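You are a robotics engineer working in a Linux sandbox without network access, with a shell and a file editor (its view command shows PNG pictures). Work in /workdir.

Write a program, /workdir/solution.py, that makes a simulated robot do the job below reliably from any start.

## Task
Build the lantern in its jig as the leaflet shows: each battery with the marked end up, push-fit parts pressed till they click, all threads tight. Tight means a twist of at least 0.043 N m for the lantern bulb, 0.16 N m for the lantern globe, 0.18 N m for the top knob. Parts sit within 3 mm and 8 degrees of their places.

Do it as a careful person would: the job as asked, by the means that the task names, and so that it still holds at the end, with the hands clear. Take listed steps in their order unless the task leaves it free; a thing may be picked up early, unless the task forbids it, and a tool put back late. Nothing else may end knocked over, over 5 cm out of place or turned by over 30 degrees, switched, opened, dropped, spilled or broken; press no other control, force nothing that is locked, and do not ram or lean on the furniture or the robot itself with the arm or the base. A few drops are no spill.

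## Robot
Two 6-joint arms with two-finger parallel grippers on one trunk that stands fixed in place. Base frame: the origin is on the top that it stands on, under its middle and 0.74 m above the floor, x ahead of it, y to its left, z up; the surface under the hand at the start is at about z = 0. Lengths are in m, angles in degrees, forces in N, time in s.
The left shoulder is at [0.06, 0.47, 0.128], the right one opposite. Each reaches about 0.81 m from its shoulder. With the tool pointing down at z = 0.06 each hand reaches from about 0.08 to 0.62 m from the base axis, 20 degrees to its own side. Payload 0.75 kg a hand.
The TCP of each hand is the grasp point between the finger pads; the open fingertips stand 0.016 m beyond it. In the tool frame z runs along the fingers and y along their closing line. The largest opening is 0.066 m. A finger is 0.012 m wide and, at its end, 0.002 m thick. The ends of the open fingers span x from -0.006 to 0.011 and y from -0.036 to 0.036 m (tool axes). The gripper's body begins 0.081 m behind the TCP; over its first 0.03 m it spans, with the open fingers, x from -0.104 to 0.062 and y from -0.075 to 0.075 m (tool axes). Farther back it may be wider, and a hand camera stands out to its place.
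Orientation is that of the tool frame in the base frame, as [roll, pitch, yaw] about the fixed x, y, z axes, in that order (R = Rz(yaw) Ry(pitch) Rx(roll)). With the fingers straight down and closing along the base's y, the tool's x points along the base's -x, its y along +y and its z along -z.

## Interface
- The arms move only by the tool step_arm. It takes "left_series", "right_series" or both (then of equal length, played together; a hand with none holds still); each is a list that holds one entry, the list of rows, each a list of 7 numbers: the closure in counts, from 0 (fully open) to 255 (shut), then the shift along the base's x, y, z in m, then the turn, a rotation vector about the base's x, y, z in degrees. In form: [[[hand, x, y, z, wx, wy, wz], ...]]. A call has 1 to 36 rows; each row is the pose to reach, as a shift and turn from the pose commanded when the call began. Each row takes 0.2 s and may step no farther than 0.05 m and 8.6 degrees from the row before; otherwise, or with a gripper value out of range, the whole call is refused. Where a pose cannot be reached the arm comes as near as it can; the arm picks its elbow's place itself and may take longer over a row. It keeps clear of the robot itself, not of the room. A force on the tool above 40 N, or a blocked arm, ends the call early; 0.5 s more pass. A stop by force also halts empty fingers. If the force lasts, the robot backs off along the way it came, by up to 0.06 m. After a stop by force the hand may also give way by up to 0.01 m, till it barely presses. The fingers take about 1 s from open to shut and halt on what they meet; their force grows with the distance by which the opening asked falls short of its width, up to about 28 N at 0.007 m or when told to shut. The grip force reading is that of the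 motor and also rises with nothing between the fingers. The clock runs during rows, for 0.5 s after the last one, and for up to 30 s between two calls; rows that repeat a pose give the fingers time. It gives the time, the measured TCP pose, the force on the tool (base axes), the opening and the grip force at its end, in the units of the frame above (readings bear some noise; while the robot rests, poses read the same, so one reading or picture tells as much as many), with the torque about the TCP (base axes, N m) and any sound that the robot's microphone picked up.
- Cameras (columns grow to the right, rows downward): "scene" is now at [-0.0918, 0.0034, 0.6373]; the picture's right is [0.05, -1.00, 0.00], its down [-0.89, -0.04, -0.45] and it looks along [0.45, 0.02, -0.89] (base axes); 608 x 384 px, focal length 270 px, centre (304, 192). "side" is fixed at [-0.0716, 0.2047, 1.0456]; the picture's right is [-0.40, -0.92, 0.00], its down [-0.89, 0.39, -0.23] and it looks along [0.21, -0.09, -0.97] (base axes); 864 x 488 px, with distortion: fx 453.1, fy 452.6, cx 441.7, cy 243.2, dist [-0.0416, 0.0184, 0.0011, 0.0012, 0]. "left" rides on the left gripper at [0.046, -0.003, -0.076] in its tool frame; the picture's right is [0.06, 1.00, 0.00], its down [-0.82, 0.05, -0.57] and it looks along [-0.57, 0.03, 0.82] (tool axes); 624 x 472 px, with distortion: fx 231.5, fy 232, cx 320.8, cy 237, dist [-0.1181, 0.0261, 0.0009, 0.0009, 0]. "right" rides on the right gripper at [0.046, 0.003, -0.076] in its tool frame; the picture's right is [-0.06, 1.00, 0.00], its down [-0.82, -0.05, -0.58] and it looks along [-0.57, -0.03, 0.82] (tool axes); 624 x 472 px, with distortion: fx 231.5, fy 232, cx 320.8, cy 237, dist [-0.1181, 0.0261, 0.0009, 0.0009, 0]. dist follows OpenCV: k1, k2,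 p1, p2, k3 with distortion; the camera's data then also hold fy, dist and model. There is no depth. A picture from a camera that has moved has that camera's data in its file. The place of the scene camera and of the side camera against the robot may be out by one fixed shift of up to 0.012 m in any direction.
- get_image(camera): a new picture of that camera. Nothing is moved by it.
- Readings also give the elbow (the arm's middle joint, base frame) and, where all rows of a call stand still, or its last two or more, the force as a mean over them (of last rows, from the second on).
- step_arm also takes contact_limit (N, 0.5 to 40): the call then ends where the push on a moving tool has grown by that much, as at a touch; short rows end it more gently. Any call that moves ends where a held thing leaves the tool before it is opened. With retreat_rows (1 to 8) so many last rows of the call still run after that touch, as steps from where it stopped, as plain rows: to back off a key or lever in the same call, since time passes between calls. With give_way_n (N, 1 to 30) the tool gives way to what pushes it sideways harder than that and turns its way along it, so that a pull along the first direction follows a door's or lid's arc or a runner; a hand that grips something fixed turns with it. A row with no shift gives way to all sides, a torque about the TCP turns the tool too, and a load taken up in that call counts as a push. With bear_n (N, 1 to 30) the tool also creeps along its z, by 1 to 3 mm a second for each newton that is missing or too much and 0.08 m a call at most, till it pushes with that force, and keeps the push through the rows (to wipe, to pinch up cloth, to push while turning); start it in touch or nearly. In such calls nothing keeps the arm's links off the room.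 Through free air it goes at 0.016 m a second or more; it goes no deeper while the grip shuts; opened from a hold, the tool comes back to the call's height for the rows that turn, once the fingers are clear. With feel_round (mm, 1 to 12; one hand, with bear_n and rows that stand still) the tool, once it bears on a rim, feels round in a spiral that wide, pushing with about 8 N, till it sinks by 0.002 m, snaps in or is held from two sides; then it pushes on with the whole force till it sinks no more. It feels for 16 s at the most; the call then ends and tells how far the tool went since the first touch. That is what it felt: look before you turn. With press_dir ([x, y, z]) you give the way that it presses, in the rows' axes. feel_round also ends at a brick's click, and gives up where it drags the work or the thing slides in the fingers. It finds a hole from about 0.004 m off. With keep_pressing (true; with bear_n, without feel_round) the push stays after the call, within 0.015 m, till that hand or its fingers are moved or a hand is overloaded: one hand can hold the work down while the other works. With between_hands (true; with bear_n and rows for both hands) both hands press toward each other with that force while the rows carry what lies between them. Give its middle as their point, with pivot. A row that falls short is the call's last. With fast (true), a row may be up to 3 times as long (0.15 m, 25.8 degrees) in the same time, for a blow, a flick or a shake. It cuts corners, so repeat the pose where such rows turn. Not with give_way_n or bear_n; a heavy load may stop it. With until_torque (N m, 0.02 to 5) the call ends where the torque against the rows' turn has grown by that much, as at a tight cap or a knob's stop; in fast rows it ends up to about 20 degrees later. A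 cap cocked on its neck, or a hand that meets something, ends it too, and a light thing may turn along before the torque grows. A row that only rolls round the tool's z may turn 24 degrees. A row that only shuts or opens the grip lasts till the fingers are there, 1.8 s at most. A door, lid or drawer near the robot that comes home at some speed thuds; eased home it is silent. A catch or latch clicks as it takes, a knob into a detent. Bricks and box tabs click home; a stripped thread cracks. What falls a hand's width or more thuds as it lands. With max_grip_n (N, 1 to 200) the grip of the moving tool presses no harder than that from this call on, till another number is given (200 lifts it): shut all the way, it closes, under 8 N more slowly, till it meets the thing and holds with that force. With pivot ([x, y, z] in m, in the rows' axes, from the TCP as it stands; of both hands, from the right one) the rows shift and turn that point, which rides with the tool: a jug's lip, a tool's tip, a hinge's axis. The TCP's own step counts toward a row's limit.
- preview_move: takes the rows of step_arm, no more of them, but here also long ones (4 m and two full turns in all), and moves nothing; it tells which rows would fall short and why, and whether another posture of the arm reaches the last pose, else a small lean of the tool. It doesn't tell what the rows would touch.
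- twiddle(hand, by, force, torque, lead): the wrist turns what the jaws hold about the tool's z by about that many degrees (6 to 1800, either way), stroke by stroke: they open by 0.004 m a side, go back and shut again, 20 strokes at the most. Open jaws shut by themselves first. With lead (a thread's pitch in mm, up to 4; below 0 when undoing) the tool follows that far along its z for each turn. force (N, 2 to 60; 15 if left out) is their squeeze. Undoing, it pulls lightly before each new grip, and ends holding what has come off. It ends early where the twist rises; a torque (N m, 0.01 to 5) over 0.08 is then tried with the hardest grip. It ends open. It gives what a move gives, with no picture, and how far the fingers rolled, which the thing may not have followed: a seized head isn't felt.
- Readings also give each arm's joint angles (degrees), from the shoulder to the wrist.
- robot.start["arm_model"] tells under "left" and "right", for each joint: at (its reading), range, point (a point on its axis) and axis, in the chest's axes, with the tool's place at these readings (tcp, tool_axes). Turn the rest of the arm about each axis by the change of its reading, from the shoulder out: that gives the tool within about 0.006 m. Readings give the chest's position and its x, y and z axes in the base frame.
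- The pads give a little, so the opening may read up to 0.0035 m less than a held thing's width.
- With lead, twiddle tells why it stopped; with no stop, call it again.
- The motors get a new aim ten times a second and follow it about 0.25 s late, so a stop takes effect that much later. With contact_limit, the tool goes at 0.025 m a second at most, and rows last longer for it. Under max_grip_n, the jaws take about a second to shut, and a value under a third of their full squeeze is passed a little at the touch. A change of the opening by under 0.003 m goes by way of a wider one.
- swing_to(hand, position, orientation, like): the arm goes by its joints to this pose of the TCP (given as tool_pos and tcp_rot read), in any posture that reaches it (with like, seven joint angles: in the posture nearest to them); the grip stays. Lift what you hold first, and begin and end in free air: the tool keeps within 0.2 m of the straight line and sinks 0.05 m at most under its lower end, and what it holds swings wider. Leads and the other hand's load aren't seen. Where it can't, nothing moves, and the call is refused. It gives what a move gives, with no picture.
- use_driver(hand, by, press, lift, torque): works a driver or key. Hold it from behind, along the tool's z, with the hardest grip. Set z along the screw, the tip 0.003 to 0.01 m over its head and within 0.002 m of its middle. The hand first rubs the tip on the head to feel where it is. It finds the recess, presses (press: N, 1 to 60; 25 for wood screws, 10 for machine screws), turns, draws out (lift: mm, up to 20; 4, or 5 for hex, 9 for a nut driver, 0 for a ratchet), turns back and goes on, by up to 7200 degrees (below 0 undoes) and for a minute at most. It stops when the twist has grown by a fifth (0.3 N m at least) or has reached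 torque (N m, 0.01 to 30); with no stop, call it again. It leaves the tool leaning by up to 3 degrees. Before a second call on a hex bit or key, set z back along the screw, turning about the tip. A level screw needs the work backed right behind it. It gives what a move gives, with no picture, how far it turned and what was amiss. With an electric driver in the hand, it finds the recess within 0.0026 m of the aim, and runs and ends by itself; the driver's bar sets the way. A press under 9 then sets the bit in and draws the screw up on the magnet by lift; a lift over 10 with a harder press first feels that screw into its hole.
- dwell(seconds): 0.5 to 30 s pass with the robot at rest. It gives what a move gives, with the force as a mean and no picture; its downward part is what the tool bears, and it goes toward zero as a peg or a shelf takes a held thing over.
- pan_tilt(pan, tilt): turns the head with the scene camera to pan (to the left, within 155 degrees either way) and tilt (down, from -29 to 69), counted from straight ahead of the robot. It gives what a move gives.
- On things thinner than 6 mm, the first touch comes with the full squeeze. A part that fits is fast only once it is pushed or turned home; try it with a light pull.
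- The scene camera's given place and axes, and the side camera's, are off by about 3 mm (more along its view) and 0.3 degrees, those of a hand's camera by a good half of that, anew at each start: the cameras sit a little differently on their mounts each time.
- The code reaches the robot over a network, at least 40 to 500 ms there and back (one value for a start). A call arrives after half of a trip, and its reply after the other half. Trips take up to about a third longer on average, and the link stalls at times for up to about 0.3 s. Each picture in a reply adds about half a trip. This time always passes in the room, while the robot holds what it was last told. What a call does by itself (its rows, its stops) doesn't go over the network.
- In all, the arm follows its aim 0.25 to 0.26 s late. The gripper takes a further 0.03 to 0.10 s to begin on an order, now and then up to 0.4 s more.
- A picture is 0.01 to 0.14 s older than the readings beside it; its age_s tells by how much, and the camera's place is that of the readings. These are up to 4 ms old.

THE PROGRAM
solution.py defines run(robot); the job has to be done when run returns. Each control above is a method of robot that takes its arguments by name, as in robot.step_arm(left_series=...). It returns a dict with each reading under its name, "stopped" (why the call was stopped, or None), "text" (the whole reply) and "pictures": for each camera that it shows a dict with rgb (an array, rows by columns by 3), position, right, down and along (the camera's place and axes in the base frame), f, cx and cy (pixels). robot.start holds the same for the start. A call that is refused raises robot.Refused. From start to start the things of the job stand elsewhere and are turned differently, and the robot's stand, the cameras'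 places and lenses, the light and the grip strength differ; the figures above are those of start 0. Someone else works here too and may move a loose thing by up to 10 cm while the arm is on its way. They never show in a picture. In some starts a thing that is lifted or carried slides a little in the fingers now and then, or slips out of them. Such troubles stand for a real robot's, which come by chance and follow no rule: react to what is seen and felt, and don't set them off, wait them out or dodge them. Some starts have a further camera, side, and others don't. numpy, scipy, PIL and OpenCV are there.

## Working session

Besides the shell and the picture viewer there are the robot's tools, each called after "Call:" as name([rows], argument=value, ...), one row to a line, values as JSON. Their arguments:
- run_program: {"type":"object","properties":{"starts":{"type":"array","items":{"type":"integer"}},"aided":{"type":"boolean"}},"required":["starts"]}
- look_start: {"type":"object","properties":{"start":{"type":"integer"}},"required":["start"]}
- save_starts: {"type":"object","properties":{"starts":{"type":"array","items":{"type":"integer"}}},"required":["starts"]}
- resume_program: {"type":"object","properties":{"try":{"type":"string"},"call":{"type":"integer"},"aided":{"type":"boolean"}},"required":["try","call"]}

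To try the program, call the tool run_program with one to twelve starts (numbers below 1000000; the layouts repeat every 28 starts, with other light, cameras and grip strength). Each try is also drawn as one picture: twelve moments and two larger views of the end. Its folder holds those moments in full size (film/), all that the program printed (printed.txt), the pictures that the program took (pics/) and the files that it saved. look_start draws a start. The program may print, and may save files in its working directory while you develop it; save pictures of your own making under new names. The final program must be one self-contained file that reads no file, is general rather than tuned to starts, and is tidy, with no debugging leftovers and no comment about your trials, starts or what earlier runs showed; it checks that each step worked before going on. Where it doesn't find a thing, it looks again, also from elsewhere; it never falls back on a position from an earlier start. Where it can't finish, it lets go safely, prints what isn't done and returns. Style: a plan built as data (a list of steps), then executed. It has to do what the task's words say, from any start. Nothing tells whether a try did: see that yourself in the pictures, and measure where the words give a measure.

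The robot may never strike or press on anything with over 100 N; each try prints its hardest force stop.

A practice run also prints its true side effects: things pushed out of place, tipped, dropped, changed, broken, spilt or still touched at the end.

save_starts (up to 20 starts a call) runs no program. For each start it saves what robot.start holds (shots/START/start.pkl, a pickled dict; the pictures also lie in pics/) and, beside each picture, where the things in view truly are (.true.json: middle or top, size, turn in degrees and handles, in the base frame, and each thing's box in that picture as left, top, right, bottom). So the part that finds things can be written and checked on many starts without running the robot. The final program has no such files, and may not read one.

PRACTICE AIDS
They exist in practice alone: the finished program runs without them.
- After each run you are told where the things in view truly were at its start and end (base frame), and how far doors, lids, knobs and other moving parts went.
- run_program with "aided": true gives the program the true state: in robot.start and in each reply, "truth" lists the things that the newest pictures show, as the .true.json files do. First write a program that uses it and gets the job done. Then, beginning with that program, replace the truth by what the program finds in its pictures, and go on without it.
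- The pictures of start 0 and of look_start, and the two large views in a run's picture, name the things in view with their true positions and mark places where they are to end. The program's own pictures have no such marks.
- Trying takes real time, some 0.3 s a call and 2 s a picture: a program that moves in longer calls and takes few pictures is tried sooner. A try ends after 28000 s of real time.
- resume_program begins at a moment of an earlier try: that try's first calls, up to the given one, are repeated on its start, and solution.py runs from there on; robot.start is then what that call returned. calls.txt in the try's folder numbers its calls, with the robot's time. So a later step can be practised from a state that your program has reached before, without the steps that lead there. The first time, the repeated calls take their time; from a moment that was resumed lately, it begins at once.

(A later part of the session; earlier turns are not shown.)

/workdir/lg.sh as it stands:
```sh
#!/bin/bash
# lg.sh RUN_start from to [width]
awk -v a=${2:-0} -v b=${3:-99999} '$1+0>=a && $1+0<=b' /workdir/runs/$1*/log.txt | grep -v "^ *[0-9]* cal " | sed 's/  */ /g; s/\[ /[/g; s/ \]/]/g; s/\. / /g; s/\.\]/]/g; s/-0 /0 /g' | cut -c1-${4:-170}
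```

Call:
run_program(starts=[1,3,5,6,7,8,10,11], aided=true)

```text
start 1: the program ran to its end; ended at 1970 s after 889 calls; force stops 1, the hardest at 54 N; side effects: lt bar0 on the floor; lt bar1 on the floor; picture: runs/038_start1/film.png
truly, at the start (base frame, m): large battery middle [0.159, 0.267, 0.031], turned -146.0 degrees; large battery middle [-0.013, 0.291, 0.031], turned 32.0 degrees; large battery middle [0.253, 0.245, 0.031], turned -98.0 degrees; large battery middle [0.221, 0.328, 0.031], turned 99.0 degrees; contact disc middle [0.35, 0.455, 0.008], turned 10.0 degrees; reflector cone middle [0.156, -0.162, 0.014], turned -8.0 degrees; diffuser tube middle [0.261, -0.243, 0.024], turned 19.0 degrees; globe gasket middle [0.429, 0.123, 0.004], turned 95.0 degrees; lantern hood middle [0.486, 0.415, 0.009], turned -173.0 degrees; sealing washer middle [0.142, -0.036, 0.004], turned 17.0 degrees; battery cover middle [0.362, 0.269, 0.045], turned 77.0 degrees; switch button middle [0.45, -0.252, 0.008], turned 126.0 degrees; lantern bulb middle [0.198, -0.002, 0.019], turned 124.0 degrees; lantern globe middle [0.136, 0.161, 0.062], turned 61.0 degrees; guard bar middle [0.356, -0.045, 0.058], turned -84.0 degrees; guard bar middle [0.36, -0.09, 0.058], turned -84.0 degrees
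truly, at the end (base frame, m): large battery middle [0.317, 0.092, 0.041], turned -143.0 degrees; large battery middle [0.272, 0.138, 0.041], turned 89.0 degrees; large battery middle [0.272, 0.091, 0.041], turned 40.0 degrees; large battery middle [0.318, 0.137, 0.041], turned -120.0 degrees; contact disc middle [0.295, 0.114, 0.079], turned -88.0 degrees; reflector cone middle [0.295, 0.115, 0.107], turned -37.0 degrees; diffuser tube middle [0.295, 0.115, 0.144], turned 139.0 degrees; globe gasket middle [0.295, 0.114, 0.097], turned 35.0 degrees; lantern hood middle [0.486, 0.415, 0.009], turned -173.0 degrees; sealing washer middle [0.142, -0.036, 0.004], turned 17.0 degrees; battery cover middle [0.295, 0.115, 0.084], turned -90.0 degrees; switch button middle [0.252, 0.114, 0.101], turned -164.0 degrees; lantern bulb middle [0.295, 0.115, 0.135], turned -43.0 degrees; lantern globe middle [0.295, 0.115, 0.163], turned 80.0 degrees; guard bar middle [0.401, 2.142, -0.734], turned 4.0 degrees; guard bar middle [0.669, 1.775, -0.734], turned 12.0 degrees
258 battery: let go in its seat and not seen anywhere else
786 bar: the left arm was stopped: stopped in row 1 (left hand): the force on the tool passed its limit at 54 N (the readings are from after the stop); the commanded pose is now the measured one
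880 bar: no hand can bring it to its place
881 bar: no hand can bring it to its place
882 bar: no hand can bring it to its place
883 bar: no hand can bring it to its place
884 bar: no hand can bring it to its place
885 bar: no hand can bring it to its place
886 bar: no hand can bring it to its place
887 bar: no hand can bring it to its place
888 Stopped: the bar could not be fitted
889 steps done 13 clock 1969 real 4100 cpu 535

start 3: the program ran to its end; ended at 1546 s after 938 calls; force stops 0; side effects: none; picture: runs/038_start3/film.png
truly, at the start (base frame, m): large battery middle [0.21, 0.232, 0.031], turned -51.0 degrees; large battery middle [0.182, 0.416, 0.031], turned -66.0 degrees; large battery middle [0.405, 0.185, 0.031], turned 161.0 degrees; large battery middle [0.18, 0.297, 0.031], turned -101.0 degrees; contact disc middle [0.1, 0.121, 0.008], turned 175.0 degrees; reflector cone middle [0.42, 0.106, 0.014], turned -31.0 degrees; diffuser tube middle [0.283, -0.305, 0.024], turned -80.0 degrees; globe gasket middle [0.264, -0.065, 0.004], turned 55.0 degrees; lantern hood middle [0.493, 0.43, 0.009], turned -31.0 degrees; sealing washer middle [0.1, 0.023, 0.004], turned -91.0 degrees; battery cover middle [0.304, 0.339, 0.045], turned -91.0 degrees; switch button middle [0.327, -0.249, 0.008], turned -11.0 degrees; lantern bulb middle [0.455, 0.027, 0.019], turned -134.0 degrees; lantern globe middle [0.157, -0.125, 0.062], turned -90.0 degrees; guard bar middle [0.376, -0.063, 0.058], turned -91.0 degrees; guard bar middle [0.376, -0.108, 0.058], turned -91.0 degrees
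truly, at the end (base frame, m): large battery middle [0.271, 0.091, 0.041], turned 114.0 degrees; large battery middle [0.318, 0.137, 0.041], turned -54.0 degrees; large battery middle [0.317, 0.092, 0.041], turned 138.0 degrees; large battery middle [0.272, 0.137, 0.041], turned -106.0 degrees; contact disc middle [0.295, 0.114, 0.079], turned 147.0 degrees; reflector cone middle [0.294, 0.115, 0.107], turned -51.0 degrees; diffuser tube middle [0.295, 0.115, 0.144], turned 101.0 degrees; globe gasket middle [0.294, 0.115, 0.097], turned 171.0 degrees; lantern hood middle [0.493, 0.43, 0.009], turned -31.0 degrees; sealing washer middle [0.1, 0.023, 0.004], turned -91.0 degrees; battery cover middle [0.295, 0.115, 0.084], turned -90.0 degrees; switch button middle [0.252, 0.114, 0.101], turned 84.0 degrees; lantern bulb middle [0.295, 0.115, 0.135], turned -15.0 degrees; lantern globe middle [0.295, 0.115, 0.163], turned 138.0 degrees; guard bar middle [0.439, 0.07, 0.006], turned -88.0 degrees; guard bar middle [0.377, -0.106, 0.058], turned -92.0 degrees
136 battery: the left arm was stopped: out of reach
822 bar: the bar cannot be set down as it lies in the hand
877 bar: the bar cannot be set down as it lies in the hand
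893 bar: the bar meets something on its way down
927 bar: no hand can bring it to its place
928 bar: no hand can bring it to its place
929 bar: no hand can bring it to its place
930 bar: no hand can bring it to its place
931 bar: no hand can bring it to its place
932 bar: no hand can bring it to its place
933 bar: no hand can bring it to its place
934 bar: no hand can bring it to its place
935 bar: no hand can bring it to its place
936 bar: no hand can bring it to its place
937 Stopped: the bar could not be fitted
938 steps done 14 clock 1546 real 3155 cpu 416

start 5: the program ran to its end; ended at 2747 s after 1178 calls; force stops 0; side effects: none; picture: runs/038_start5/film.png
truly, at the start (base frame, m): large battery middle [0.272, -0.149, 0.031], turned -27.0 degrees; large battery middle [0.194, 0.393, 0.031], turned -11.0 degrees; large battery middle [0.308, 0.255, 0.031], turned -65.0 degrees; large battery middle [0.322, 0.338, 0.031], turned 118.0 degrees; contact disc middle [0.081, 0.116, 0.008], turned 111.0 degrees; reflector cone middle [0.196, 0.059, 0.014], turned 77.0 degrees; diffuser tube middle [0.173, -0.117, 0.024], turned -132.0 degrees; globe gasket middle [0.138, -0.23, 0.004], turned 0.0 degrees; lantern hood middle [0.44, 0.442, 0.009], turned -54.0 degrees; sealing washer middle [0.136, 0.021, 0.004], turned 162.0 degrees; battery cover middle [0.432, 0.283, 0.045], turned -88.0 degrees; switch button middle [0.243, 0.269, 0.008], turned 124.0 degrees; lantern bulb middle [0.53, -0.2, 0.019], turned 95.0 degrees; lantern globe middle [0.288, -0.037, 0.062], turned -55.0 degrees; guard bar middle [0.413, -0.041, 0.058], turned -90.0 degrees; guard bar middle [0.413, -0.086, 0.058], turned -90.0 degrees
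truly, at the end (base frame, m): large battery middle [0.321, 0.091, 0.041], turned 147.0 degrees; large battery middle [0.368, 0.138, 0.041], turned 148.0 degrees; large battery middle [0.321, 0.138, 0.041], turned -57.0 degrees; large battery middle [0.367, 0.092, 0.041], turned 94.0 degrees; contact disc middle [0.345, 0.114, 0.079], turned 68.0 degrees; reflector cone middle [0.345, 0.114, 0.107], turned 140.0 degrees; diffuser tube middle [0.345, 0.115, 0.144], turned -59.0 degrees; globe gasket middle [0.345, 0.115, 0.097], turned 123.0 degrees; lantern hood middle [0.345, 0.115, 0.198], turned -90.0 degrees; sealing washer middle [0.345, 0.115, 0.211], turned -156.0 degrees; battery cover middle [0.345, 0.115, 0.084], turned -89.0 degrees; switch button middle [0.302, 0.114, 0.101], turned 136.0 degrees; lantern bulb middle [0.345, 0.115, 0.135], turned -14.0 degrees; lantern globe middle [0.345, 0.115, 0.163], turned -33.0 degrees; guard bar middle [0.387, 0.158, 0.145], turned -90.0 degrees; guard bar middle [0.301, 0.157, 0.145], turned -120.0 degrees
142 battery: the left arm was stopped: out of reach
735 bar: let go in its seat and not seen anywhere else
822 bar: let go in its seat and not seen anywhere else
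868 hood: let go in its seat and not seen anywhere else
918 washer: let go in its seat and not seen anywhere else
1046 knob: the left arm was stopped: stopped in row 4 (left hand): the held thing left the tool; the commanded pose is now the measured one
1087 knob: let go in its seat and not seen anywhere else
1177 handle: let go in its seat and not seen anywhere else
1178 steps done 20 clock 2746 real 5472 cpu 599

start 6: the program ran to its end; ended at 700 s after 385 calls; force stops 0; side effects: none; picture: runs/038_start6/film.png
truly, at the start (base frame, m): large battery middle [0.085, 0.062, 0.031], turned 26.0 degrees; large battery middle [0.141, 0.259, 0.031], turned -45.0 degrees; large battery middle [0.269, 0.269, 0.031], turned -133.0 degrees; large battery middle [0.193, 0.359, 0.031], turned 177.0 degrees; contact disc middle [0.326, 0.416, 0.008], turned -55.0 degrees; reflector cone middle [0.272, -0.045, 0.014], turned -76.0 degrees; diffuser tube middle [0.403, -0.033, 0.024], turned -7.0 degrees; globe gasket middle [0.164, 0.166, 0.004], turned 133.0 degrees; lantern hood middle [0.475, 0.42, 0.009], turned -7.0 degrees; sealing washer middle [0.336, -0.263, 0.004], turned -112.0 degrees; battery cover middle [0.406, 0.249, 0.045], turned -93.0 degrees; switch button middle [0.19, -0.043, 0.008], turned 98.0 degrees; lantern bulb middle [0.076, 0.116, 0.019], turned -126.0 degrees; lantern globe middle [0.415, -0.225, 0.062], turned 81.0 degrees; guard bar middle [0.341, -0.06, 0.058], turned -89.0 degrees; guard bar middle [0.342, -0.105, 0.058], turned -89.0 degrees
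truly, at the end (base frame, m): large battery middle [0.271, 0.093, 0.041], turned -179.0 degrees; large battery middle [0.318, 0.138, 0.041], turned 3.0 degrees; large battery middle [0.318, 0.092, 0.041], turned -140.0 degrees; large battery middle [0.272, 0.139, 0.041], turned 163.0 degrees; contact disc middle [0.295, 0.115, 0.079], turned -150.0 degrees; reflector cone middle [0.294, 0.115, 0.107], turned -2.0 degrees; diffuser tube middle [0.403, -0.033, 0.024], turned -7.0 degrees; globe gasket middle [0.164, 0.166, 0.004], turned 133.0 degrees; lantern hood middle [0.475, 0.42, 0.009], turned -7.0 degrees; sealing washer middle [0.336, -0.263, 0.004], turned -112.0 degrees; battery cover middle [0.295, 0.116, 0.084], turned -90.0 degrees; switch button middle [0.252, 0.116, 0.101], turned 155.0 degrees; lantern bulb middle [0.295, 0.116, 0.135], turned 43.0 degrees; lantern globe middle [0.415, -0.225, 0.062], turned 81.0 degrees; guard bar middle [0.341, -0.06, 0.058], turned -89.0 degrees; guard bar middle [0.342, -0.105, 0.058], turned -89.0 degrees
384 tube: no hand can bring it to its place
384 tube: no hand can bring it to its place
384 tube: no hand can bring it to its place
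384 tube: no hand can bring it to its place
384 tube: no hand can bring it to its place
384 tube: no hand can bring it to its place
384 tube: no hand can bring it to its place
384 tube: no hand can bring it to its place
384 tube: no hand can bring it to its place
384 tube: no hand can bring it to its place
384 tube: no hand can bring it to its place
384 tube: no hand can bring it to its place
384 tube: no hand can bring it to its place
384 tube: no hand can bring it to its place
384 Stopped: the tube could not be fitted
385 steps done 9 clock 699 real 1827 cpu 247

start 7: the program ran to its end; ended at 1721 s after 1153 calls; force stops 0; side effects: none; picture: runs/038_start7/film.png
truly, at the start (base frame, m): large battery middle [0.157, 0.212, 0.031], turned 53.0 degrees; large battery middle [0.082, 0.225, 0.031], turned 173.0 degrees; large battery middle [0.441, 0.07, 0.031], turned 19.0 degrees; large battery middle [0.26, 0.246, 0.031], turned -125.0 degrees; contact disc middle [0.165, 0.323, 0.008], turned 91.0 degrees; reflector cone middle [0.202, -0.031, 0.014], turned 53.0 degrees; diffuser tube middle [0.319, -0.204, 0.024], turned 179.0 degrees; globe gasket middle [0.305, -0.027, 0.004], turned 111.0 degrees; lantern hood middle [0.441, 0.425, 0.009], turned 172.0 degrees; sealing washer middle [0.261, -0.181, 0.004], turned 122.0 degrees; battery cover middle [0.45, 0.254, 0.045], turned -88.0 degrees; switch button middle [0.218, 0.15, 0.008], turned -36.0 degrees; lantern bulb middle [0.315, -0.298, 0.019], turned -179.0 degrees; lantern globe middle [0.392, -0.271, 0.062], turned -95.0 degrees; guard bar middle [0.389, -0.044, 0.058], turned -85.0 degrees; guard bar middle [0.394, -0.089, 0.058], turned -85.0 degrees
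truly, at the end (base frame, m): large battery middle [0.368, 0.138, 0.041], turned -63.0 degrees; large battery middle [0.368, 0.092, 0.041], turned -145.0 degrees; large battery middle [0.321, 0.092, 0.041], turned -88.0 degrees; large battery middle [0.323, 0.138, 0.041], turned -122.0 degrees; contact disc middle [0.345, 0.115, 0.079], turned 44.0 degrees; reflector cone middle [0.345, 0.115, 0.107], turned 113.0 degrees; diffuser tube middle [0.345, 0.114, 0.144], turned -119.0 degrees; globe gasket middle [0.345, 0.115, 0.097], turned 158.0 degrees; lantern hood middle [0.441, 0.425, 0.009], turned 172.0 degrees; sealing washer middle [0.261, -0.181, 0.004], turned 122.0 degrees; battery cover middle [0.345, 0.115, 0.084], turned -90.0 degrees; switch button middle [0.302, 0.115, 0.101], turned -21.0 degrees; lantern bulb middle [0.345, 0.115, 0.135], turned -170.0 degrees; lantern globe middle [0.345, 0.115, 0.163], turned -16.0 degrees; guard bar middle [0.302, 0.072, 0.145], turned -45.0 degrees; guard bar middle [0.302, 0.158, 0.145], turned -76.0 degrees
414 bulb: the left arm was stopped: stopped in row 4 (left hand): the held thing left the tool; the commanded pose is now the measured one
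738 bar: the bar cannot be set down as it lies in the hand
783 bar: the bar cannot be set down as it lies in the hand
839 bar: the bar cannot be set down as it lies in the hand
883 bar: the bar cannot be set down as it lies in the hand
937 bar: the bar cannot be set down as it lies in the hand
982 bar: the bar cannot be set down as it lies in the hand
1032 bar: the bar cannot be set down as it lies in the hand
1078 bar: the bar cannot be set down as it lies in the hand
1152 Stopped: the bar could not be fitted
1153 steps done 14 clock 1721 real 3478 cpu 444

start 8: the simulator could not run this start; take another

start 10: the program ran to its end; ended at 779 s after 340 calls; force stops 0; side effects: none; picture: runs/038_start10/film.png
truly, at the start (base frame, m): large battery middle [0.321, 0.249, 0.031], turned -130.0 degrees; large battery middle [0.08, 0.31, 0.031], turned 37.0 degrees; large battery middle [0.471, 0.179, 0.031], turned -118.0 degrees; large battery middle [0.233, 0.468, 0.031], turned 172.0 degrees; contact disc middle [0.258, 0.37, 0.008], turned 55.0 degrees; reflector cone middle [0.165, 0.185, 0.014], turned -29.0 degrees; diffuser tube middle [0.121, 0.048, 0.024], turned -140.0 degrees; globe gasket middle [0.234, -0.192, 0.004], turned 22.0 degrees; lantern hood middle [0.464, 0.416, 0.009], turned -99.0 degrees; sealing washer middle [0.538, -0.239, 0.004], turned -8.0 degrees; battery cover middle [0.44, 0.28, 0.045], turned -90.0 degrees; switch button middle [0.457, 0.076, 0.008], turned 175.0 degrees; lantern bulb middle [0.329, -0.238, 0.019], turned -56.0 degrees; lantern globe middle [0.228, 0.078, 0.062], turned -86.0 degrees; guard bar middle [0.396, -0.05, 0.058], turned -83.0 degrees; guard bar middle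 [0.402, -0.094, 0.058], turned -83.0 degrees
truly, at the end (base frame, m): large battery middle [0.322, 0.138, 0.041], turned -136.0 degrees; large battery middle [0.369, 0.138, 0.041], turned -87.0 degrees; large battery middle [0.323, 0.092, 0.041], turned -55.0 degrees; large battery middle [0.369, 0.092, 0.041], turned -169.0 degrees; contact disc middle [0.346, 0.115, 0.079], turned -29.0 degrees; reflector cone middle [0.345, 0.115, 0.107], turned 49.0 degrees; diffuser tube middle [0.121, 0.048, 0.024], turned -140.0 degrees; globe gasket middle [0.234, -0.192, 0.004], turned 22.0 degrees; lantern hood middle [0.464, 0.416, 0.009], turned -99.0 degrees; sealing washer middle [0.538, -0.239, 0.004], turned -8.0 degrees; battery cover middle [0.345, 0.115, 0.084], turned -89.0 degrees; switch button middle [0.457, 0.076, 0.008], turned 175.0 degrees; lantern bulb middle [0.329, -0.238, 0.019], turned -56.0 degrees; lantern globe middle [0.228, 0.078, 0.062], turned -86.0 degrees; guard bar middle [0.396, -0.05, 0.058], turned -83.0 degrees; guard bar middle [0.402, -0.094, 0.058], turned -83.0 degrees
339 button: no hand can bring it to its place
339 button: no hand can bring it to its place
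339 button: no hand can bring it to its place
339 button: no hand can bring it to its place
339 button: no hand can bring it to its place
339 button: no hand can bring it to its place
339 button: no hand can bring it to its place
339 button: no hand can bring it to its place
339 button: no hand can bring it to its place
339 button: no hand can bring it to its place
339 button: no hand can bring it to its place
339 button: no hand can bring it to its place
339 button: no hand can bring it to its place
339 button: no hand can bring it to its place
339 Stopped: the button could not be fitted
340 steps done 7 clock 779 real 1898 cpu 274

start 11: the program ran to its end; ended at 1903 s after 1154 calls; force stops 0; side effects: none; picture: runs/038_start11/film.png
truly, at the start (base frame, m): large battery middle [0.171, 0.258, 0.031], turned -104.0 degrees; large battery middle [0.213, 0.336, 0.031], turned 47.0 degrees; large battery middle [0.484, 0.08, 0.031], turned -4.0 degrees; large battery middle [0.178, 0.531, 0.031], turned 73.0 degrees; contact disc middle [0.328, 0.445, 0.008], turned -102.0 degrees; reflector cone middle [0.24, 0.195, 0.014], turned -115.0 degrees; diffuser tube middle [0.292, 0.035, 0.024], turned 85.0 degrees; globe gasket middle [0.534, -0.168, 0.004], turned -33.0 degrees; lantern hood middle [0.564, 0.479, 0.009], turned 49.0 degrees; sealing washer middle [0.243, -0.082, 0.004], turned -69.0 degrees; battery cover middle [0.424, 0.303, 0.045], turned -95.0 degrees; switch button middle [0.268, 0.281, 0.008], turned -175.0 degrees; lantern bulb middle [0.168, -0.099, 0.019], turned -139.0 degrees; lantern globe middle [0.181, 0.076, 0.062], turned -136.0 degrees; guard bar middle [0.394, 0.016, 0.058], turned -79.0 degrees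; guard bar middle [0.403, -0.029, 0.058], turned -79.0 degrees
truly, at the end (base frame, m): large battery middle [0.322, 0.188, 0.041], turned -82.0 degrees; large battery middle [0.368, 0.142, 0.041], turned 50.0 degrees; large battery middle [0.321, 0.142, 0.041], turned -31.0 degrees; large battery middle [0.368, 0.188, 0.041], turned 9.0 degrees; contact disc middle [0.345, 0.165, 0.079], turned -98.0 degrees; reflector cone middle [0.345, 0.165, 0.107], turned 21.0 degrees; diffuser tube middle [0.345, 0.165, 0.144], turned 69.0 degrees; globe gasket middle [0.345, 0.166, 0.097], turned 79.0 degrees; lantern hood middle [0.564, 0.479, 0.009], turned 49.0 degrees; sealing washer middle [0.243, -0.082, 0.004], turned -69.0 degrees; battery cover middle [0.345, 0.165, 0.084], turned -90.0 degrees; switch button middle [0.302, 0.166, 0.101], turned -145.0 degrees; lantern bulb middle [0.345, 0.165, 0.135], turned 0.0 degrees; lantern globe middle [0.345, 0.165, 0.163], turned -94.0 degrees; guard bar middle [0.301, 0.123, 0.145], turned -120.0 degrees; guard bar middle [0.302, 0.209, 0.145], turned -60.0 degrees
288 battery: let go in its seat and not seen anywhere else
369 cone: the left arm was stopped: out of reach
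750 bar: the bar cannot be set down as it lies in the hand
795 bar: the bar cannot be set down as it lies in the hand
989 bar: the bar cannot be set down as it lies in the hand
1048 bar: the bar cannot be set down as it lies in the hand
1143 bar: no hand can bring it to its place
1144 bar: no hand can bring it to its place
1145 bar: no hand can bring it to its place
1146 bar: no hand can bring it to its place
1147 bar: no hand can bring it to its place
1148 bar: no hand can bring it to its place
1149 bar: no hand can bring it to its place
1150 bar: no hand can bring it to its place
1151 bar: no hand can bring it to its place
1152 bar: no hand can bring it to its place
1153 Stopped: the bar could not be fitted
1154 steps done 15 clock 1903 real 3800 cpu 441
```

```bash
cd /workdir; grep "== STEP" runs/038_start5/log.txt | cut -c1-70; ./lg.sh 038_start5 330 690 190 | grep -v "sighted\|lantern \[\|displaced"
```

```text
  64 == STEP 0 battery clock 162 real 1072 cpu 130
  89 == STEP 1 battery clock 232 real 1152 cpu 143
 118 == STEP 2 battery clock 311 real 1241 cpu 158
 189 == STEP 3 battery clock 493 real 1548 cpu 207
 239 == STEP 4 disc clock 626 real 1690 cpu 224
 265 == STEP 5 cover clock 671 real 1758 cpu 227
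 290 == STEP 6 cone clock 714 real 1833 cpu 230
 313 == STEP 7 button clock 755 real 1878 cpu 232
 333 == STEP 8 bulb clock 796 real 1926 cpu 235
 420 == STEP 9 tube clock 978 real 2194 cpu 248
 476 == STEP 10 gasket clock 1107 real 2371 cpu 273
 524 == STEP 11 globe clock 1203 real 2494 cpu 281
 613 == STEP 12 bar clock 1366 real 2788 cpu 291
 642 == STEP 13 bar clock 1436 real 2893 cpu 301
 685 == STEP 14 bar clock 1544 real 3149 cpu 324
 735 == STEP 15 bar clock 1682 real 3471 cpu 369
 822 == STEP 16 hood clock 1903 real 3833 cpu 426
 868 == STEP 17 washer clock 2036 real 4063 cpu 471
 918 == STEP 18 knob clock 2145 real 4231 cpu 488
1087 == STEP 19 handle clock 2531 real 5172 cpu 554
 330 lower True [-0.5 -0.1 0.7] lags 2.4:11N -1.6:3N -0.5:3N 1.9:14N {'snap'}
 333 confirm True [-1.1 0.3 3.1][0.6 -1.3 0] a0.98/59
 333 == STEP 8 bulb clock 796 real 1926 cpu 235
 333 LEG bulb right hold 2 lean 30 cost 4.6 [534 -197 0] t0 y45 -> [210 50 0] t0 y60 cpu 8
 344 hold [-1.3 -0.1 0.1] [0.1 -3.1 0.2] a0.96/33 w 15.2
 346 hold [-0.8 0 1.3] [0.8 -3.3 -0.1] a0.89/35 w 15.2
 347 aligned [0.6 -1.6 2.8] F [0.4 1.3 2.4]
 349 lower True [0 0.3 -1.6] lags -0.2:3N 0.6:2N 
 352 LEG bulb left hold 0 lean 0 cost 1.1 [208 48 -0] t0 y-105 -> SEAT cpu 1
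 363 hold [0.9 -0.7 0.6] [0.3 -2.3 0.3] a0.83/31 a0.81/32 a0.78/32 w 15.6
 368 hold [0.9 -0.7 0.4] [0.3 -1.4 0.3] a0.86/32 w 15.6
 369 aligned [0.3 0.5 14.1] F [6.4 -8.2 2.5]
 373 lower True [-0.2 0.5 3.8] lags 1.2:3N -0.5:3N 0.4:7N 2.8:16N 
 412 screw 942.6455303803303 None idle 0.010 173:-0.01 110:0.01 110:-0.05 109:-0.07 110:-0.01 110:0.00 109:-0.03 110:0.14
 414 screw 942.6455303803303 True idle 0.010 4:0.25
 420 look_at [348.6 118.4 116.5] left
 420 confirm True [0.1 0 0.2][-1 -0.7 0] a0.86/50
 420 == STEP 9 tube clock 978 real 2194 cpu 248
 420 LEG tube right hold 0 lean 0 cost 2.6 [176 -115 0] t0 y75 -> [130 -60 0] t0 y75 cpu 7
 423 FIND ['tube'] [175.7 -114.9 0]
 426 look_at [157 -70 0] right
 428 look_at [223 -94 0] right
 428 best tube [95 -113 0] t0 y-2 cpu 4
 428 LEG tube right hold 0 lean 0 cost 2.6 [95 -113 0] t0 y58 -> [130 -60 0] t0 y75 cpu 7
 438 hold [-0.8 0 1.6] [0.4 0 -0] a0.74/80 a0.71/80 a0.71/80 w 27.7
 440 hold [-0.9 0 1.7] [0.2 0.3 -0] a0.65/80 a0.61/80 a0.62/81 w 27.7
 443 aligned [-0.1 -1.1 1.6] F [1.2 7.8 -1.7]
 445 lower True [-0.4 0 -0.9] lags 0.1:2N 2.5:8N 
 448 LEG tube left hold 2 lean 30 cost 1.6 [129 -61 -0] t0 y-90 -> SEAT cpu 1
 459 hold [0.9 -0.8 -2.2] [-0.1 -0.3 -0.2] a0.69/85 a0.54/85 a0.55/85 w 27.3
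 461 hold [0.3 -0.7 0.2] [0.1 1.3 -0.3] a0.83/78 a0.83/78 a0.83/78 w 27.3
 464 hold [0.3 -0.7 0.2] [0 1.4 -0.3] a0.85/76 a0.85/76 a0.85/76 w 27.3
 469 aligned [-0.3 -0.3 10.2] F [2 -3 -0.3]
 473 lower True [0.2 -0.5 0] lags 0.3:4N 0.9:5N 0.7:4N 3.0:11N 
 476 confirm True [0.5 0.2 1.6][-0.2 -1 0] a0.82/86
 476 == STEP 10 gasket clock 1107 real 2371 cpu 273
 476 LEG gasket right hold 0 lean 0 cost 3.8 [141 -229 -0] t0 y71 -> [160 -60 0] t0 y75 cpu 4
 486 hold [0.9 -0.1 0.1] [0.2 -0.2 -0.3] a0.98/98 w 58.9
 488 hold [0.9 -0.1 0] [0.3 -0.1 -0.3] a0.99/98 w 58.9
 491 aligned [-1 0.6 1.7] F [-0.2 1.3 -3]
 493 lower True [0.2 -0.4 -0.6] lags 0.3:7N 2.7:8N 
 496 LEG gasket left hold 7 lean -38 cost 3.3 [161 -61 -0] t0 y75 -> SEAT cpu 1
 505 hold [-0.1 -0.8 -0.9] [-0.4 0.2 0.3] a1.00/88 w 58.5
 508 hold [-0.6 -0.5 -0.8] [0.6 1.5 1.1] a0.95/88 w 58.5
 514 hold [0.2 -0.3 -1] [1.8 -2 2] a0.96/58 w 58.5
 516 aligned [-0.5 0.2 16.6] F [-3.1 7.4 -1.1]
 521 lower True [0.4 0.4 1.3] lags 1.2:6N 1.7:4N 1.6:2N 2.7:3N 4.2:14N 
 524 confirm True [0.5 -0.9 0.7][0.1 -0.2 -0.1] a0.84/66
 524 == STEP 11 globe clock 1203 real 2494 cpu 281
 524 LEG globe left hold 2 lean 30 cost 2.8 [291 -35 -0] t0 y-61 -> [270 370 0] t0 y-15 cpu 7
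 535 hold [1.1 -0.7 -0.7] [0.2 0.4 0.1] a0.84/75 a0.84/75 a0.84/75 w 58.1
 537 hold [0.8 -0.7 -0.4] [0.2 0.5 0.1] a0.91/77 w 58.1
 540 aligned [0.4 1.5 2.2] F [-1.5 -0.3 2]
 542 lower True [1.2 0.8 -0.9] lags 1.9:3N 2.0:5N 
 545 LEG globe left hold 0 lean 0 cost 1.1 [271 371 -0] t0 y-19 -> SEAT cpu 0
 553 hold [-0.5 -0.8 0.9] [0.2 -0.2 -0] a0.97/77 w 57.3
 555 hold [-0.7 -0.8 1.9] [-0.1 -0.1 -0.1] a0.90/76 w 57.3
 558 hold [-0.7 -0.8 1.8] [0 0 -0] a0.98/65 w 57.3
 564 aligned [-0.2 -0.2 11.1] F [-1.4 0.6 -1.7]
 566 lower True [-0.6 0.4 6.4] lags -0.8:3N 0.3:8N 
 579 screw 282.3999059852283 None idle 0.045 172:-0.00 110:0.06
 591 screw 282.3999059852283 False idle 0.045 4:0.07 4:0.06 4:0.07 4:0.04 4:0.03 4:0.01 4:0.01 4:0.04 4:0.04 4:0.01 4:0.01
 607 screw 722.3999059852283 None idle 0.037 110:0.03 110:-0.05 111:-0.01 110:0.27
 609 screw 722.3999059852283 True idle 0.037 4:0.31
 613 confirm True [1.1 0.2 0.5][0.1 -0.4 -0] a1.00/57
 613 == STEP 12 bar clock 1366 real 2788 cpu 291
 613 LEG bar right hold 3 lean 45 cost 1.9 [416 -176 8] t0 y60 -> SEAT cpu 7
 623 hold [-0.8 0 0.2] [-0.3 -2.4 0.6] SLID a0.64/40 a0.83/41 a0.83/41 w 10.5
 627 hold [-0.8 0.1 0.3] [-0.2 -2.2 0.5] a0.83/41 a0.85/40 a0.85/40 w 10.5
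 632 aligned [-0.2 0.1 12.9] F [2.8 4.5 1.3]
 636 >> heard: snap
 636 lower True [-0.1 0.8 0.3] lags -0.8:-2N 1.9:3N 2.5:2N 3.2:6N {'snap'}
 642 look_at [304.8 74.4 93.3] left
 642 confirm True [0.1 -0.2 -0.6][-0.3 0.1 0] a0.76/38
 642 == STEP 13 bar clock 1436 real 2893 cpu 301
 642 LEG bar right hold 5 lean 52 cost 5.4 [416 -86 7] t0 y90 -> SEAT cpu 19
 654 hold [0.3 0 0.3] [-0.3 2 -0.2] a0.79/26 a0.78/26 a0.77/28 w 10.5
 658 hold [-0.2 0.2 1.1] [-0.2 -0.3 -0.3] a0.84/42 a0.85/44 a0.83/44 w 10.5
 664 aligned [0.5 -1 12.3] F [-0.3 -0.7 0.9]
 667 lower False [1.1 2.9 7.6] lags 0.9:4N 5.4:4N 7.7:7N 
 669 hold [0 0.2 0.7] [-0.2 0.4 -0.4] a0.96/42 w 10.5
 675 aligned [0.1 -1.8 11.1] F [-0.1 0.7 -1]
 679 >> heard: snap
 679 lower True [-0.3 0.7 -1.1] lags 1.8:2N 3.0:1N 0.4:3N 0.3:2N {'snap'}
 685 look_at [304.6 160.1 94.4] left
 685 confirm True [-1.2 0.5 -0.7][-0.3 -0.3 -0] a0.90/24
 685 == STEP 14 bar clock 1544 real 3149 cpu 324
 685 LEG bar right hold 4 lean 52 cost 2.4 [416 -131 8] t0 y90 -> SEAT cpu 4
```

View /workdir/runs/038_start5/film.png

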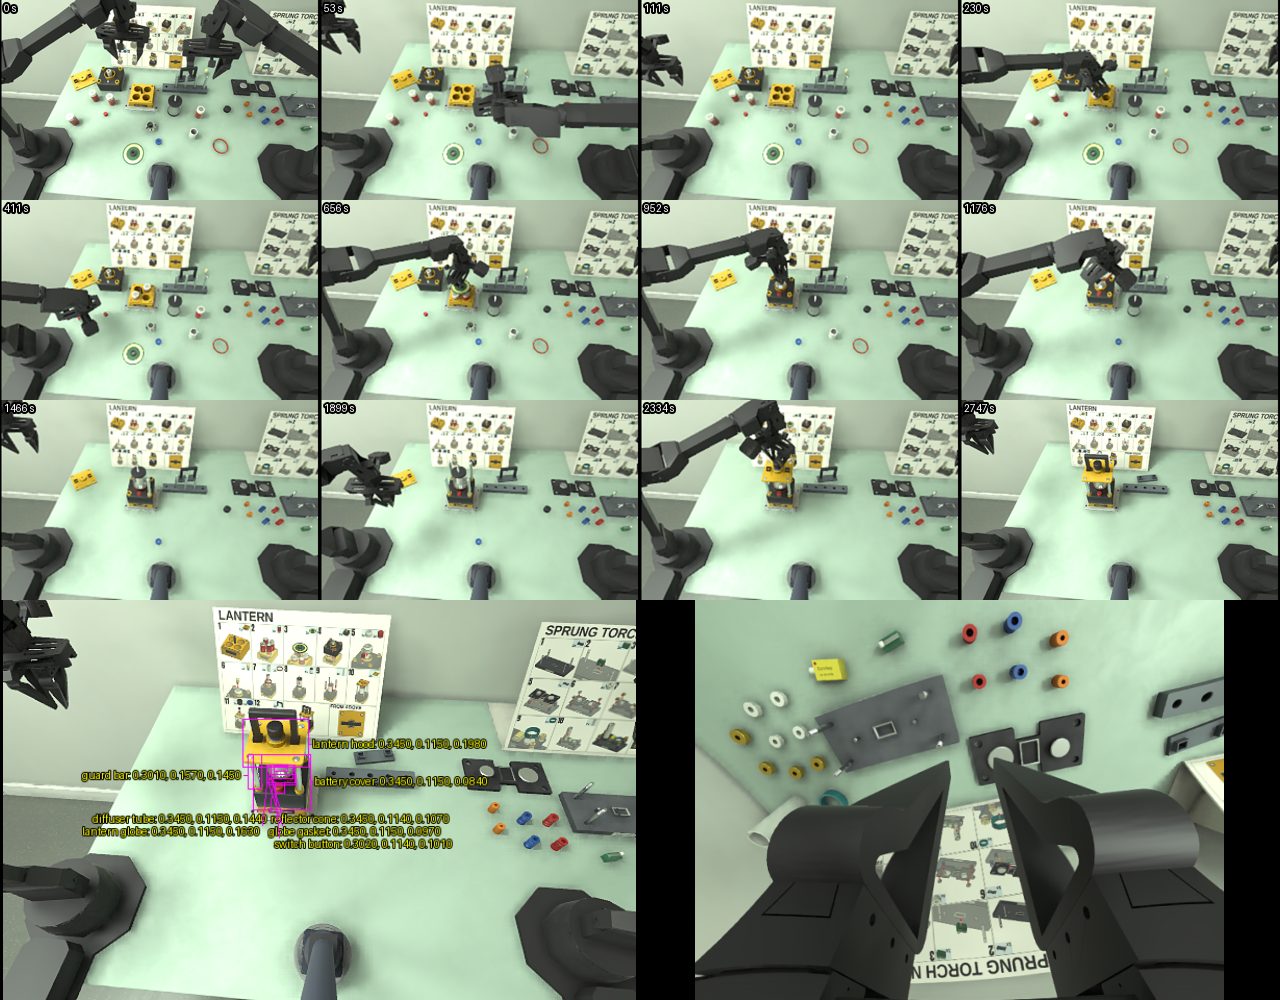

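```bash
cd /workdir; ./lg.sh 038_start5 685 1200 200 | grep -v "sighted\|lantern \[\|displaced\|look_at\|best "
```

```text
 685 confirm True [-1.2 0.5 -0.7][-0.3 -0.3 -0] a0.90/24
 685 == STEP 14 bar clock 1544 real 3149 cpu 324
 685 LEG bar right hold 4 lean 52 cost 2.4 [416 -131 8] t0 y90 -> SEAT cpu 4
 694 hold [-1.9 0.2 -0.2] [0.4 0.9 -0.3] a0.70/41 a0.67/42 a0.67/42 w 10.5
 700 hold [-2.1 0 0.4] [0.3 -0.8 -0.2] a0.91/41 w 10.5
 706 aligned [-1 0.2 12.2] F [-0.1 2.1 0.7]
 709 >> heard: snap
 709 lower True [0.6 1.8 1.8] lags -1.1:2N 2.4:-0N 2.6:6N {'snap'}
 719 FIND ['bar'] [390.5 75.4 92.2]
 735 PRINT bar: let go in its seat and not seen anywhere else
 735 confirm True [-2.8 -0.8 -0][0 0 -0] a0.42/68
 735 == STEP 15 bar clock 1682 real 3471 cpu 369
 735 LEG bar right hold 2 lean 30 cost 8.2 [415 -41 7] t0 y45 -> [416 -86 7] t0 y45 cpu 8
 750 hold [1.6 0.1 -0.2] [0 0.2 0] a0.76/39 a0.71/40 a0.70/40 w 10.5
 753 hold [1.7 0 -0.5] [-0.1 0 0] a0.84/39 a0.79/39 a0.79/39 w 10.5
 759 aligned [-0.3 0.5 16.7] F [1.1 2.1 2.9]
 764 lower True [1.2 0.6 1.4] lags 2.0:4N 0.8:2N 1.4:3N 1.8:-0N 4.4:4N 
 767 LEG bar left hold 3 lean 45 cost 6.9 [417 -86 8] t1 y-45 -> SEAT cpu 8
 780 hold [0 -0.8 0.1] [-0.4 -0.3 0.2] a0.76/41 a0.79/41 a0.80/42 w 10.5
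 784 hold [0.1 -0.9 -0] [-0.2 -0.3 0.1] a0.76/41 a0.84/40 a0.74/45 w 10.5
 790 aligned [-0.1 0.4 11.5] F [-4.5 4.5 -2.4]
 795 >> heard: snap
 795 lower True [1.7 -1.1 1] lags 4.1:8N 5.9:10N 7.6:11N 3.4:5N 4.8:11N {'snap'}
 804 FIND ['bar'] [389.2 160.2 91.5]
 822 PRINT bar: let go in its seat and not seen anywhere else
 822 confirm True [0 0 0][0 0 0] a0.00/52
 822 == STEP 16 hood clock 1903 real 3833 cpu 426
 822 LEG hood left hold 0 lean 0 cost 1.2 [443 445 -1] t0 y-144 -> SEAT cpu 0
 830 hold [0 -0.7 -0.6] [0.1 0.2 0.3] a0.83/138 a0.83/138 a0.83/138 w 37.1
 834 hold [0 -0.7 2.5] [0.1 0.2 4.2] a0.81/140 a0.81/140 a0.81/140 w 37.1
 835 aligned [0.3 0.2 38.2] F [8.2 -8.3 4.1]
 841 lower True [-0.6 0.9 1.8] lags 0.6:2N 1.6:4N 1.4:3N 1.6:15N 4.1:8N 6.5:17N 
 850 FIND ['hood'] [348 118.1 184.8]
 868 PRINT hood: let go in its seat and not seen anywhere else
 868 confirm True [2.4 -0.9 0.1][0 0.1 0.8] a0.05/621
 868 == STEP 17 washer clock 2036 real 4063 cpu 471
 868 LEG washer left hold 1 lean 15 cost 1.7 [140 23 -0] t0 y-72 -> SEAT cpu 2
 880 hold [1 -0.8 0.9] [-0.4 -1.4 -0.2] a0.75/52 a0.87/53 a0.87/53 w 24.6
 886 hold [1 -0.7 1.1] [0.3 -1.8 -0.4] a0.81/52 a0.85/52 a0.87/52 w 24.6
 891 aligned [0 -0.3 19.7] F [3 -3.7 1.3]
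 896 lower True [0.8 0 1.3] lags 3.4:4N 1.1:3N 1.9:4N 3.2:3N 4.6:12N 
 905 FIND ['washer'] [347.9 118.2 202.5]
 918 PRINT washer: let go in its seat and not seen anywhere else
 918 confirm True [0.3 -1.2 6.3][0.1 -0.1 0] a0.40/15
 918 == STEP 18 knob clock 2145 real 4231 cpu 488
 918 LEG knob right hold 1 lean 15 cost 4.0 [315 -280 -0] t0 y-45 -> [140 0 0] t0 y75 cpu 11
 928 hold [-0.1 0 0.1] [0.3 0.4 -0.2] a1.00/31 w 28.9
 930 hold [0.1 0 -0.1] [0.6 0.6 -0.2] a0.93/32 w 28.9
 935 aligned [1.2 -0.2 1.7] F [1.3 6.7 -3]
 937 lower True [-0.2 2 -0.6] lags 0.8:3N 2.7:4N 
 940 LEG knob left hold 1 lean 15 cost 2.7 [141 1 -0] t0 y-75 -> [140 320 0] t0 y45 cpu 10
 952 hold [0.2 -0.7 0.1] [0.3 0.4 -0.2] a0.97/33 w 28.9
 954 hold [0.4 -0.8 -0] [0.2 0.7 -0.2] a0.97/34 w 28.9
 958 aligned [-0.3 0.9 2.7] F [-1.6 4.6 1.1]
 960 lower True [0.4 -2.1 -0.5] lags 1.1:3N 1.8:4N 
 963 LEG knob left hold 0 lean 0 cost 1.2 [140 318 -0] t0 y-60 -> SEAT cpu 0
 971 hold [0.3 -0.8 1.1] [-0.2 0.7 0] a0.91/35 w 28.5
 974 hold [0.4 -0.7 0.8] [-0.1 0.9 -0] a0.76/34 a0.79/33 a0.80/35 w 28.1
 975 aligned [-0.4 0 12] F [7.6 -7.7 4.7]
 979 lower True [0.2 0.1 9.9] lags 1.0:5N 3.3:14N 5.8:18N 8.2:20N 
1046 >> stopped in row 4 (left hand): the held thing left the tool; the commanded pose is now the measured one
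1046 PRINT knob: the left arm was stopped: stopped in row 4 (left hand): the held thing left the tool; the commanded pose is now the measured one
1055 screw 2372.8018035494956 None idle 0.042 173:-0.00 110:0.01 110:-0.06 110:-0.00 110:-0.02 110:-0.02 109:-0.01 110:0.00 110:0.01 109:0.01 110:0.03 110:-0.03 110:0.03 110:0.03 110:-0.03 110:0.05 11
1057 screw 2372.8018035494956 True idle 0.042 4:0.33
1067 FIND ['knob'] [347.9 118.2 210.3]
1087 PRINT knob: let go in its seat and not seen anywhere else
1087 confirm True [0 0 0][0 0 0] a0.00/177
1087 == STEP 19 handle clock 2531 real 5172 cpu 554
1087 LEG handle right hold 7 lean -38 cost 10.5 [492 -98 4] t0 y-169 -> [180 0 0] t0 y-135 cpu 3
1100 hold [5.7 -0.1 -5.1] [0 -13.2 0] SLID a0.63/19 a0.86/21 a0.86/21 w 12.9
1102 hold [5.8 0 -5.2] [-0.1 -13.4 0.1] a0.86/21 w 12.9
1108 aligned [-1.4 2 6.8] F [-4.9 -3 7.7]
1110 lower False [-1.9 3.3 5.6] lags 4.3:10N 6.0:13N 
1113 LEG handle left hold 1 lean 15 cost 1.3 [178 1 0] t1 y-134 -> SEAT cpu 0
1124 hold [-0.1 -0.8 0.1] [-0.8 0.3 0.3] a0.92/51 w 12.9
1126 hold [0.3 -0.7 2.3] [-0.5 1.1 0.2] a0.72/53 a0.80/54 a0.82/54 w 12.9
1130 hold [0.4 -0.6 1] [-1 3.6 0.3] a0.75/51 a0.69/52 a0.68/53 w 12.9
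1136 aligned [-0.2 -0.3 11.7] F [-1.3 0.8 7]
1139 lower False [0.2 -2 10.3] lags 5.8:11N 7.6:15N 9.5:20N 
1141 hold [0.4 -0.9 0.4] [0.7 4 0.6] a0.71/51 a0.68/51 a0.68/51 w 12.9
1147 aligned [0.2 0.5 10] F [3.8 -0.9 4.9]
1150 >> heard: snap
1150 lower True [0.4 0.1 4.1] lags 1.7:6N 4.5:8N 6.3:15N {'snap'}
1159 FIND ['handle'] [347.7 118.1 189.1]
1177 PRINT handle: let go in its seat and not seen anywhere else
1177 confirm True [0.2 2.9 0.1][0 -0.1 0.1] a0.11/263
1178 PRINT steps done 20 clock 2746 real 5472 cpu 599
```

```bash
cd /workdir; ./lg.sh 038_start1 690 882 200 | grep -v "lantern \[\|look_at"
```

```text
 690 aligned [1.1 -0.1 11] F [-6.1 -2.5 0]
 694 lower False [2.8 -4.2 8] lags 3.5:7N 4.5:9N 7.0:10N 9.8:13N {'pop'}
 696 hold [-6.5 0.3 13.6] [0.9 10.1 -0.5] a0.41/49 a0.47/39 a0.44/44 w 12.2
 702 aligned [2.3 0.9 9.9] F [3.3 -4.4 -0.6]
 710 lower True [3.8 -2.6 -5.3] lags 0.4:4N -0.2:3N -1.3:1N 0.1:4N 2.2:6N 4.4:7N 6.5:10N 8.7:9N {'pop'}
 711 >> heard: thud
 712 >> heard: thud, thud
 719 FIND ['bar'] [265.7 156.9 89.5]
 723 best bar [490 260 6] t90 y122 cpu 4
 723 confirm False [-1.1 2.4 0][0 0 -0] a0.11/54
 723 LEG bar left hold 5 lean 52 cost 3.0 [490 260 6] t90 y122 -> SEAT cpu 1
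 726 sighted bar True [2.3 0.6 0.3][0 0 0.2] a0.74/48
 732 hold [0.4 -0.3 1.4] [0 0.9 -0] a0.78/36 a0.77/38 a0.79/38 w 10.3
 737 hold [0.5 0 1.2] [0.1 0.9 -0.2] a0.89/41 w 10.3
 743 aligned [1.6 -2 12.9] F [0 2.2 6.5]
 746 lower False [4.7 -5 12.7] lags 7.6:16N 9.9:16N 12.3:17N {'pop'}
 748 hold [1.7 -0.2 -1.8] [0.1 2.2 -0.2] SLID a0.76/42 a0.96/42 a0.96/42 w 10.6
 754 aligned [1.7 -2.6 12.4] F [0.9 -1 19.4]
 785 lower True [5.3 3.2 -69.9] lags 9.0:21N 11.0:22N 10.5:22N 9.9:22N 10.2:23N 10.3:22N 0.2:16N 2.5:17N 4.2:18N 6.0:20N 7.0:19N 7.1:20N 5.0:19N 5.6:18N 4.7:18N 4.6:17N 3.5:18N 3.4:17N 1.3:17N 1.7:17N
 786 >> stopped in row 1 (left hand): the force on the tool passed its limit at 54 N (the readings are from after the stop); the commanded pose is now the measured one
 786 PRINT bar: the left arm was stopped: stopped in row 1 (left hand): the force on the tool passed its limit at 54 N (the readings are from after the stop); the commanded pose is now the measured on
 788 >> heard: thud
 788 LEG bar left hold 0 lean 0 cost 1.0 [272 157 88] t1 y-81 -> SEAT cpu 1
 790 sighted bar False [0.1 -0.5 0][0.1 0.2 -0] a0.35/3 [0.3 -0.7 0][0 0.1 -0] a0.35/3
 790 FIND ['bar'] [271.6 157.3 87.6]
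 794 best bar None cpu 1
 803 best bar None cpu 1
 810 best bar None cpu 3
 821 best bar [394 532 6] t90 y-180 cpu 8
 821 LEG bar left hold 12 lean -45 cost 3.1 [394 532 6] t90 y-180 -> SEAT cpu 8
 824 sighted bar False [2.2 -0.9 0.1][0 0 -0.3] a0.29/53 [12.1 -12.8 0.1][0 0 -0.4] a0.31/52
 824 displaced ['bar'] [394 532 6] t90 y-180[0.5 -0.7 1.3][0 0.2 -0.3] a0.28/53
 824 FIND ['bar'] [394.2 531.9 6]
 829 best bar None cpu 5
 835 best bar None cpu 6
 841 best bar None cpu 7
 851 best bar None cpu 8
 863 best bar None cpu 8
 880 best bar None cpu 8
 880 PRINT bar: no hand can bring it to its place
 881 PRINT bar: no hand can bring it to its place
 882 PRINT bar: no hand can bring it to its place
 690 >> heard: snap
 690 lower True [0 0.4 -0.2] lags 0.8:3N 4.0:5N 1.8:4N 1.9:4N {'snap'}
 695 confirm True [0.2 -1.7 -0.6][-1.1 -0.6 -0] a0.97/33
 695 == STEP 13 bar clock 1209 real 2512 cpu 324
 695 LEG bar left hold 3 lean 45 cost 2.7 [402 -30 7] t0 y-64 -> SEAT cpu 16
 697 sighted bar True [1.8 3.1 -0.1][2.2 0.4 -0] a0.66/40
 706 hold [1.1 -0.8 -0.3] [-0.1 -1 0.3] a0.86/41 w 10.6
 712 hold [0.9 -0.5 -0] [0.2 -0.7 0.1] a0.76/39 a0.67/44 a0.71/43 w 10.6
 715 aligned [-0.6 0.1 11.7] F [0.3 0.2 0.7]
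 719 >> heard: snap
 719 lower True [1.3 -0.6 1.5] lags 2.4:6N 1.2:3N 0.7:4N 2.2:5N {'snap'}
 724 confirm True [-0.7 -0.7 -3.8][0.8 0.2 -0] a0.66/44
 724 == STEP 14 bar clock 1266 real 2578 cpu 342
 724 LEG bar right hold 6 lean 60 cost 4.0 [418 -118 7] t0 y86 -> SEAT cpu 13
 727 sighted bar True [0.1 -1.6 -0.3][-0.5 0.1 0.1] a0.72/29
 736 hold [1.1 -0.5 1.1] [-0.5 -0.4 0.3] a0.96/18 w 10.6
 740 hold [0.9 -0.5 1.6] [-0.4 -0.9 0.2] a0.97/25 w 10.6
 744 aligned [-0.2 -0.5 13.1] F [-0.5 -2.7 -2.5]
 748 lower False [0.6 2.4 9.6] lags 0.2:3N 2.6:3N 5.2:5N 7.4:8N 
 750 hold [1 -0.4 1.4] [-0.2 -0.2 -0.1] a0.99/24 w 10.6
 750 PRINT bar: the bar cannot be set down as it lies in the hand
 757 hold [1.5 -0.4 1] [-0.3 0.2 0] a0.94/17 w 10.6
 763 aligned [-1.6 -1.1 14.2] F [5.2 2.8 -0.3]
 767 lower True [0.2 0.9 -1] lags 2.3:3N 1.5:2N 0.1:2N 2.0:3N 
 770 sighted bar True [-1 -1.8 -0.3][-2.3 0.3 0] a0.65/28
 770 LEG bar right hold 7 lean 60 cost 4.0 [417 -120 7] t3 y86 -> SEAT cpu 8
 772 sighted bar True [-0.3 -1.9 -0.3][-1.7 0.2 0] a0.61/26
 779 hold [0 -0.6 0.1] [-0.3 -0.6 0.4] a0.94/18 w 10.6
 784 hold [0.1 -0.5 0.2] [-0.2 -1.3 0.2] a0.91/27 w 10.6
 790 aligned [-1.3 0.3 14.1] F [-1.7 -3.9 -0.7]
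 793 lower False [-0.2 3.3 9.9] lags -0.6:5N 4.2:7N 6.6:7N 
 795 hold [0.1 -0.5 -0.1] [-0.1 -0.7 -0] a0.99/26 w 10.6
 795 PRINT bar: the bar cannot be set down as it lies in the hand
 805 hold [0.3 -0.7 -0] [-0.1 0.1 0.1] a0.88/19 w 10.6
 811 aligned [0.1 0.4 16.5] F [5.1 3.7 -2.8]
 816 lower True [-0.6 -0.5 0.3] lags 1.0:2N 2.9:2N 1.0:2N 0.7:2N 1.3:2N 
 819 sighted bar True [-1 -2.8 -0.2][-1.1 -0.1 0] a0.66/28
 819 LEG bar right hold 2 lean 30 cost 4.2 [416 -123 7] t4 y56 -> [402 -30 7] t0 y71 cpu 8
 821 sighted bar True [-1.4 2 -0.1][2.7 0.4 -0.1] a0.80/40
 830 hold [-5.1 -0.9 4.2] [-0.5 1.1 -0.2] SLID a0.65/39 a0.87/40 a0.87/40 w 10.4
 833 hold [-5.3 -1.1 4.6] [-0.6 1.4 -0.1] a0.80/41 a0.51/45 a0.51/45 w 10.4
 839 aligned [0.8 -0.6 16.9] F [-3 -3.2 -2.7]
 843 lower True [-0.7 0.6 -1.3] lags -0.3:4N 0.2:2N -0.5:-1N 1.7:5N 
 846 sighted bar True [-0.9 -1.4 -0][0.2 -0.3 0.1] a0.66/40
 846 LEG bar left hold 3 lean 45 cost 2.6 [401 -31 7] t0 y-64 -> SEAT cpu 2
 849 sighted bar True [1.1 3.3 -0.2][2.4 0.1 0] a0.62/36
 859 hold [-7.6 0.7 13.4] [1.4 7.9 -0.7] SLID a0.66/34 a0.83/37 a0.83/37 w 10.4
 863 hold [-7.7 0.9 13.5] [1.4 8.2 -1] a0.75/44 a0.93/41 a0.93/41 w 10.4
 869 aligned [-0.9 0 14.7] F [-2.8 1.8 -1.9]
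 873 lower False [1.1 -3.3 8.5] lags 1.6:2N -0.1:3N 4.4:11N 6.8:11N 
 875 hold [-7.4 0.7 12.7] [1.7 10 -1.1] a0.82/45 a0.93/41 a0.93/41 w 10.4
 881 aligned [0.8 -0.2 15.2] F [-1 1.6 -1.3]
```

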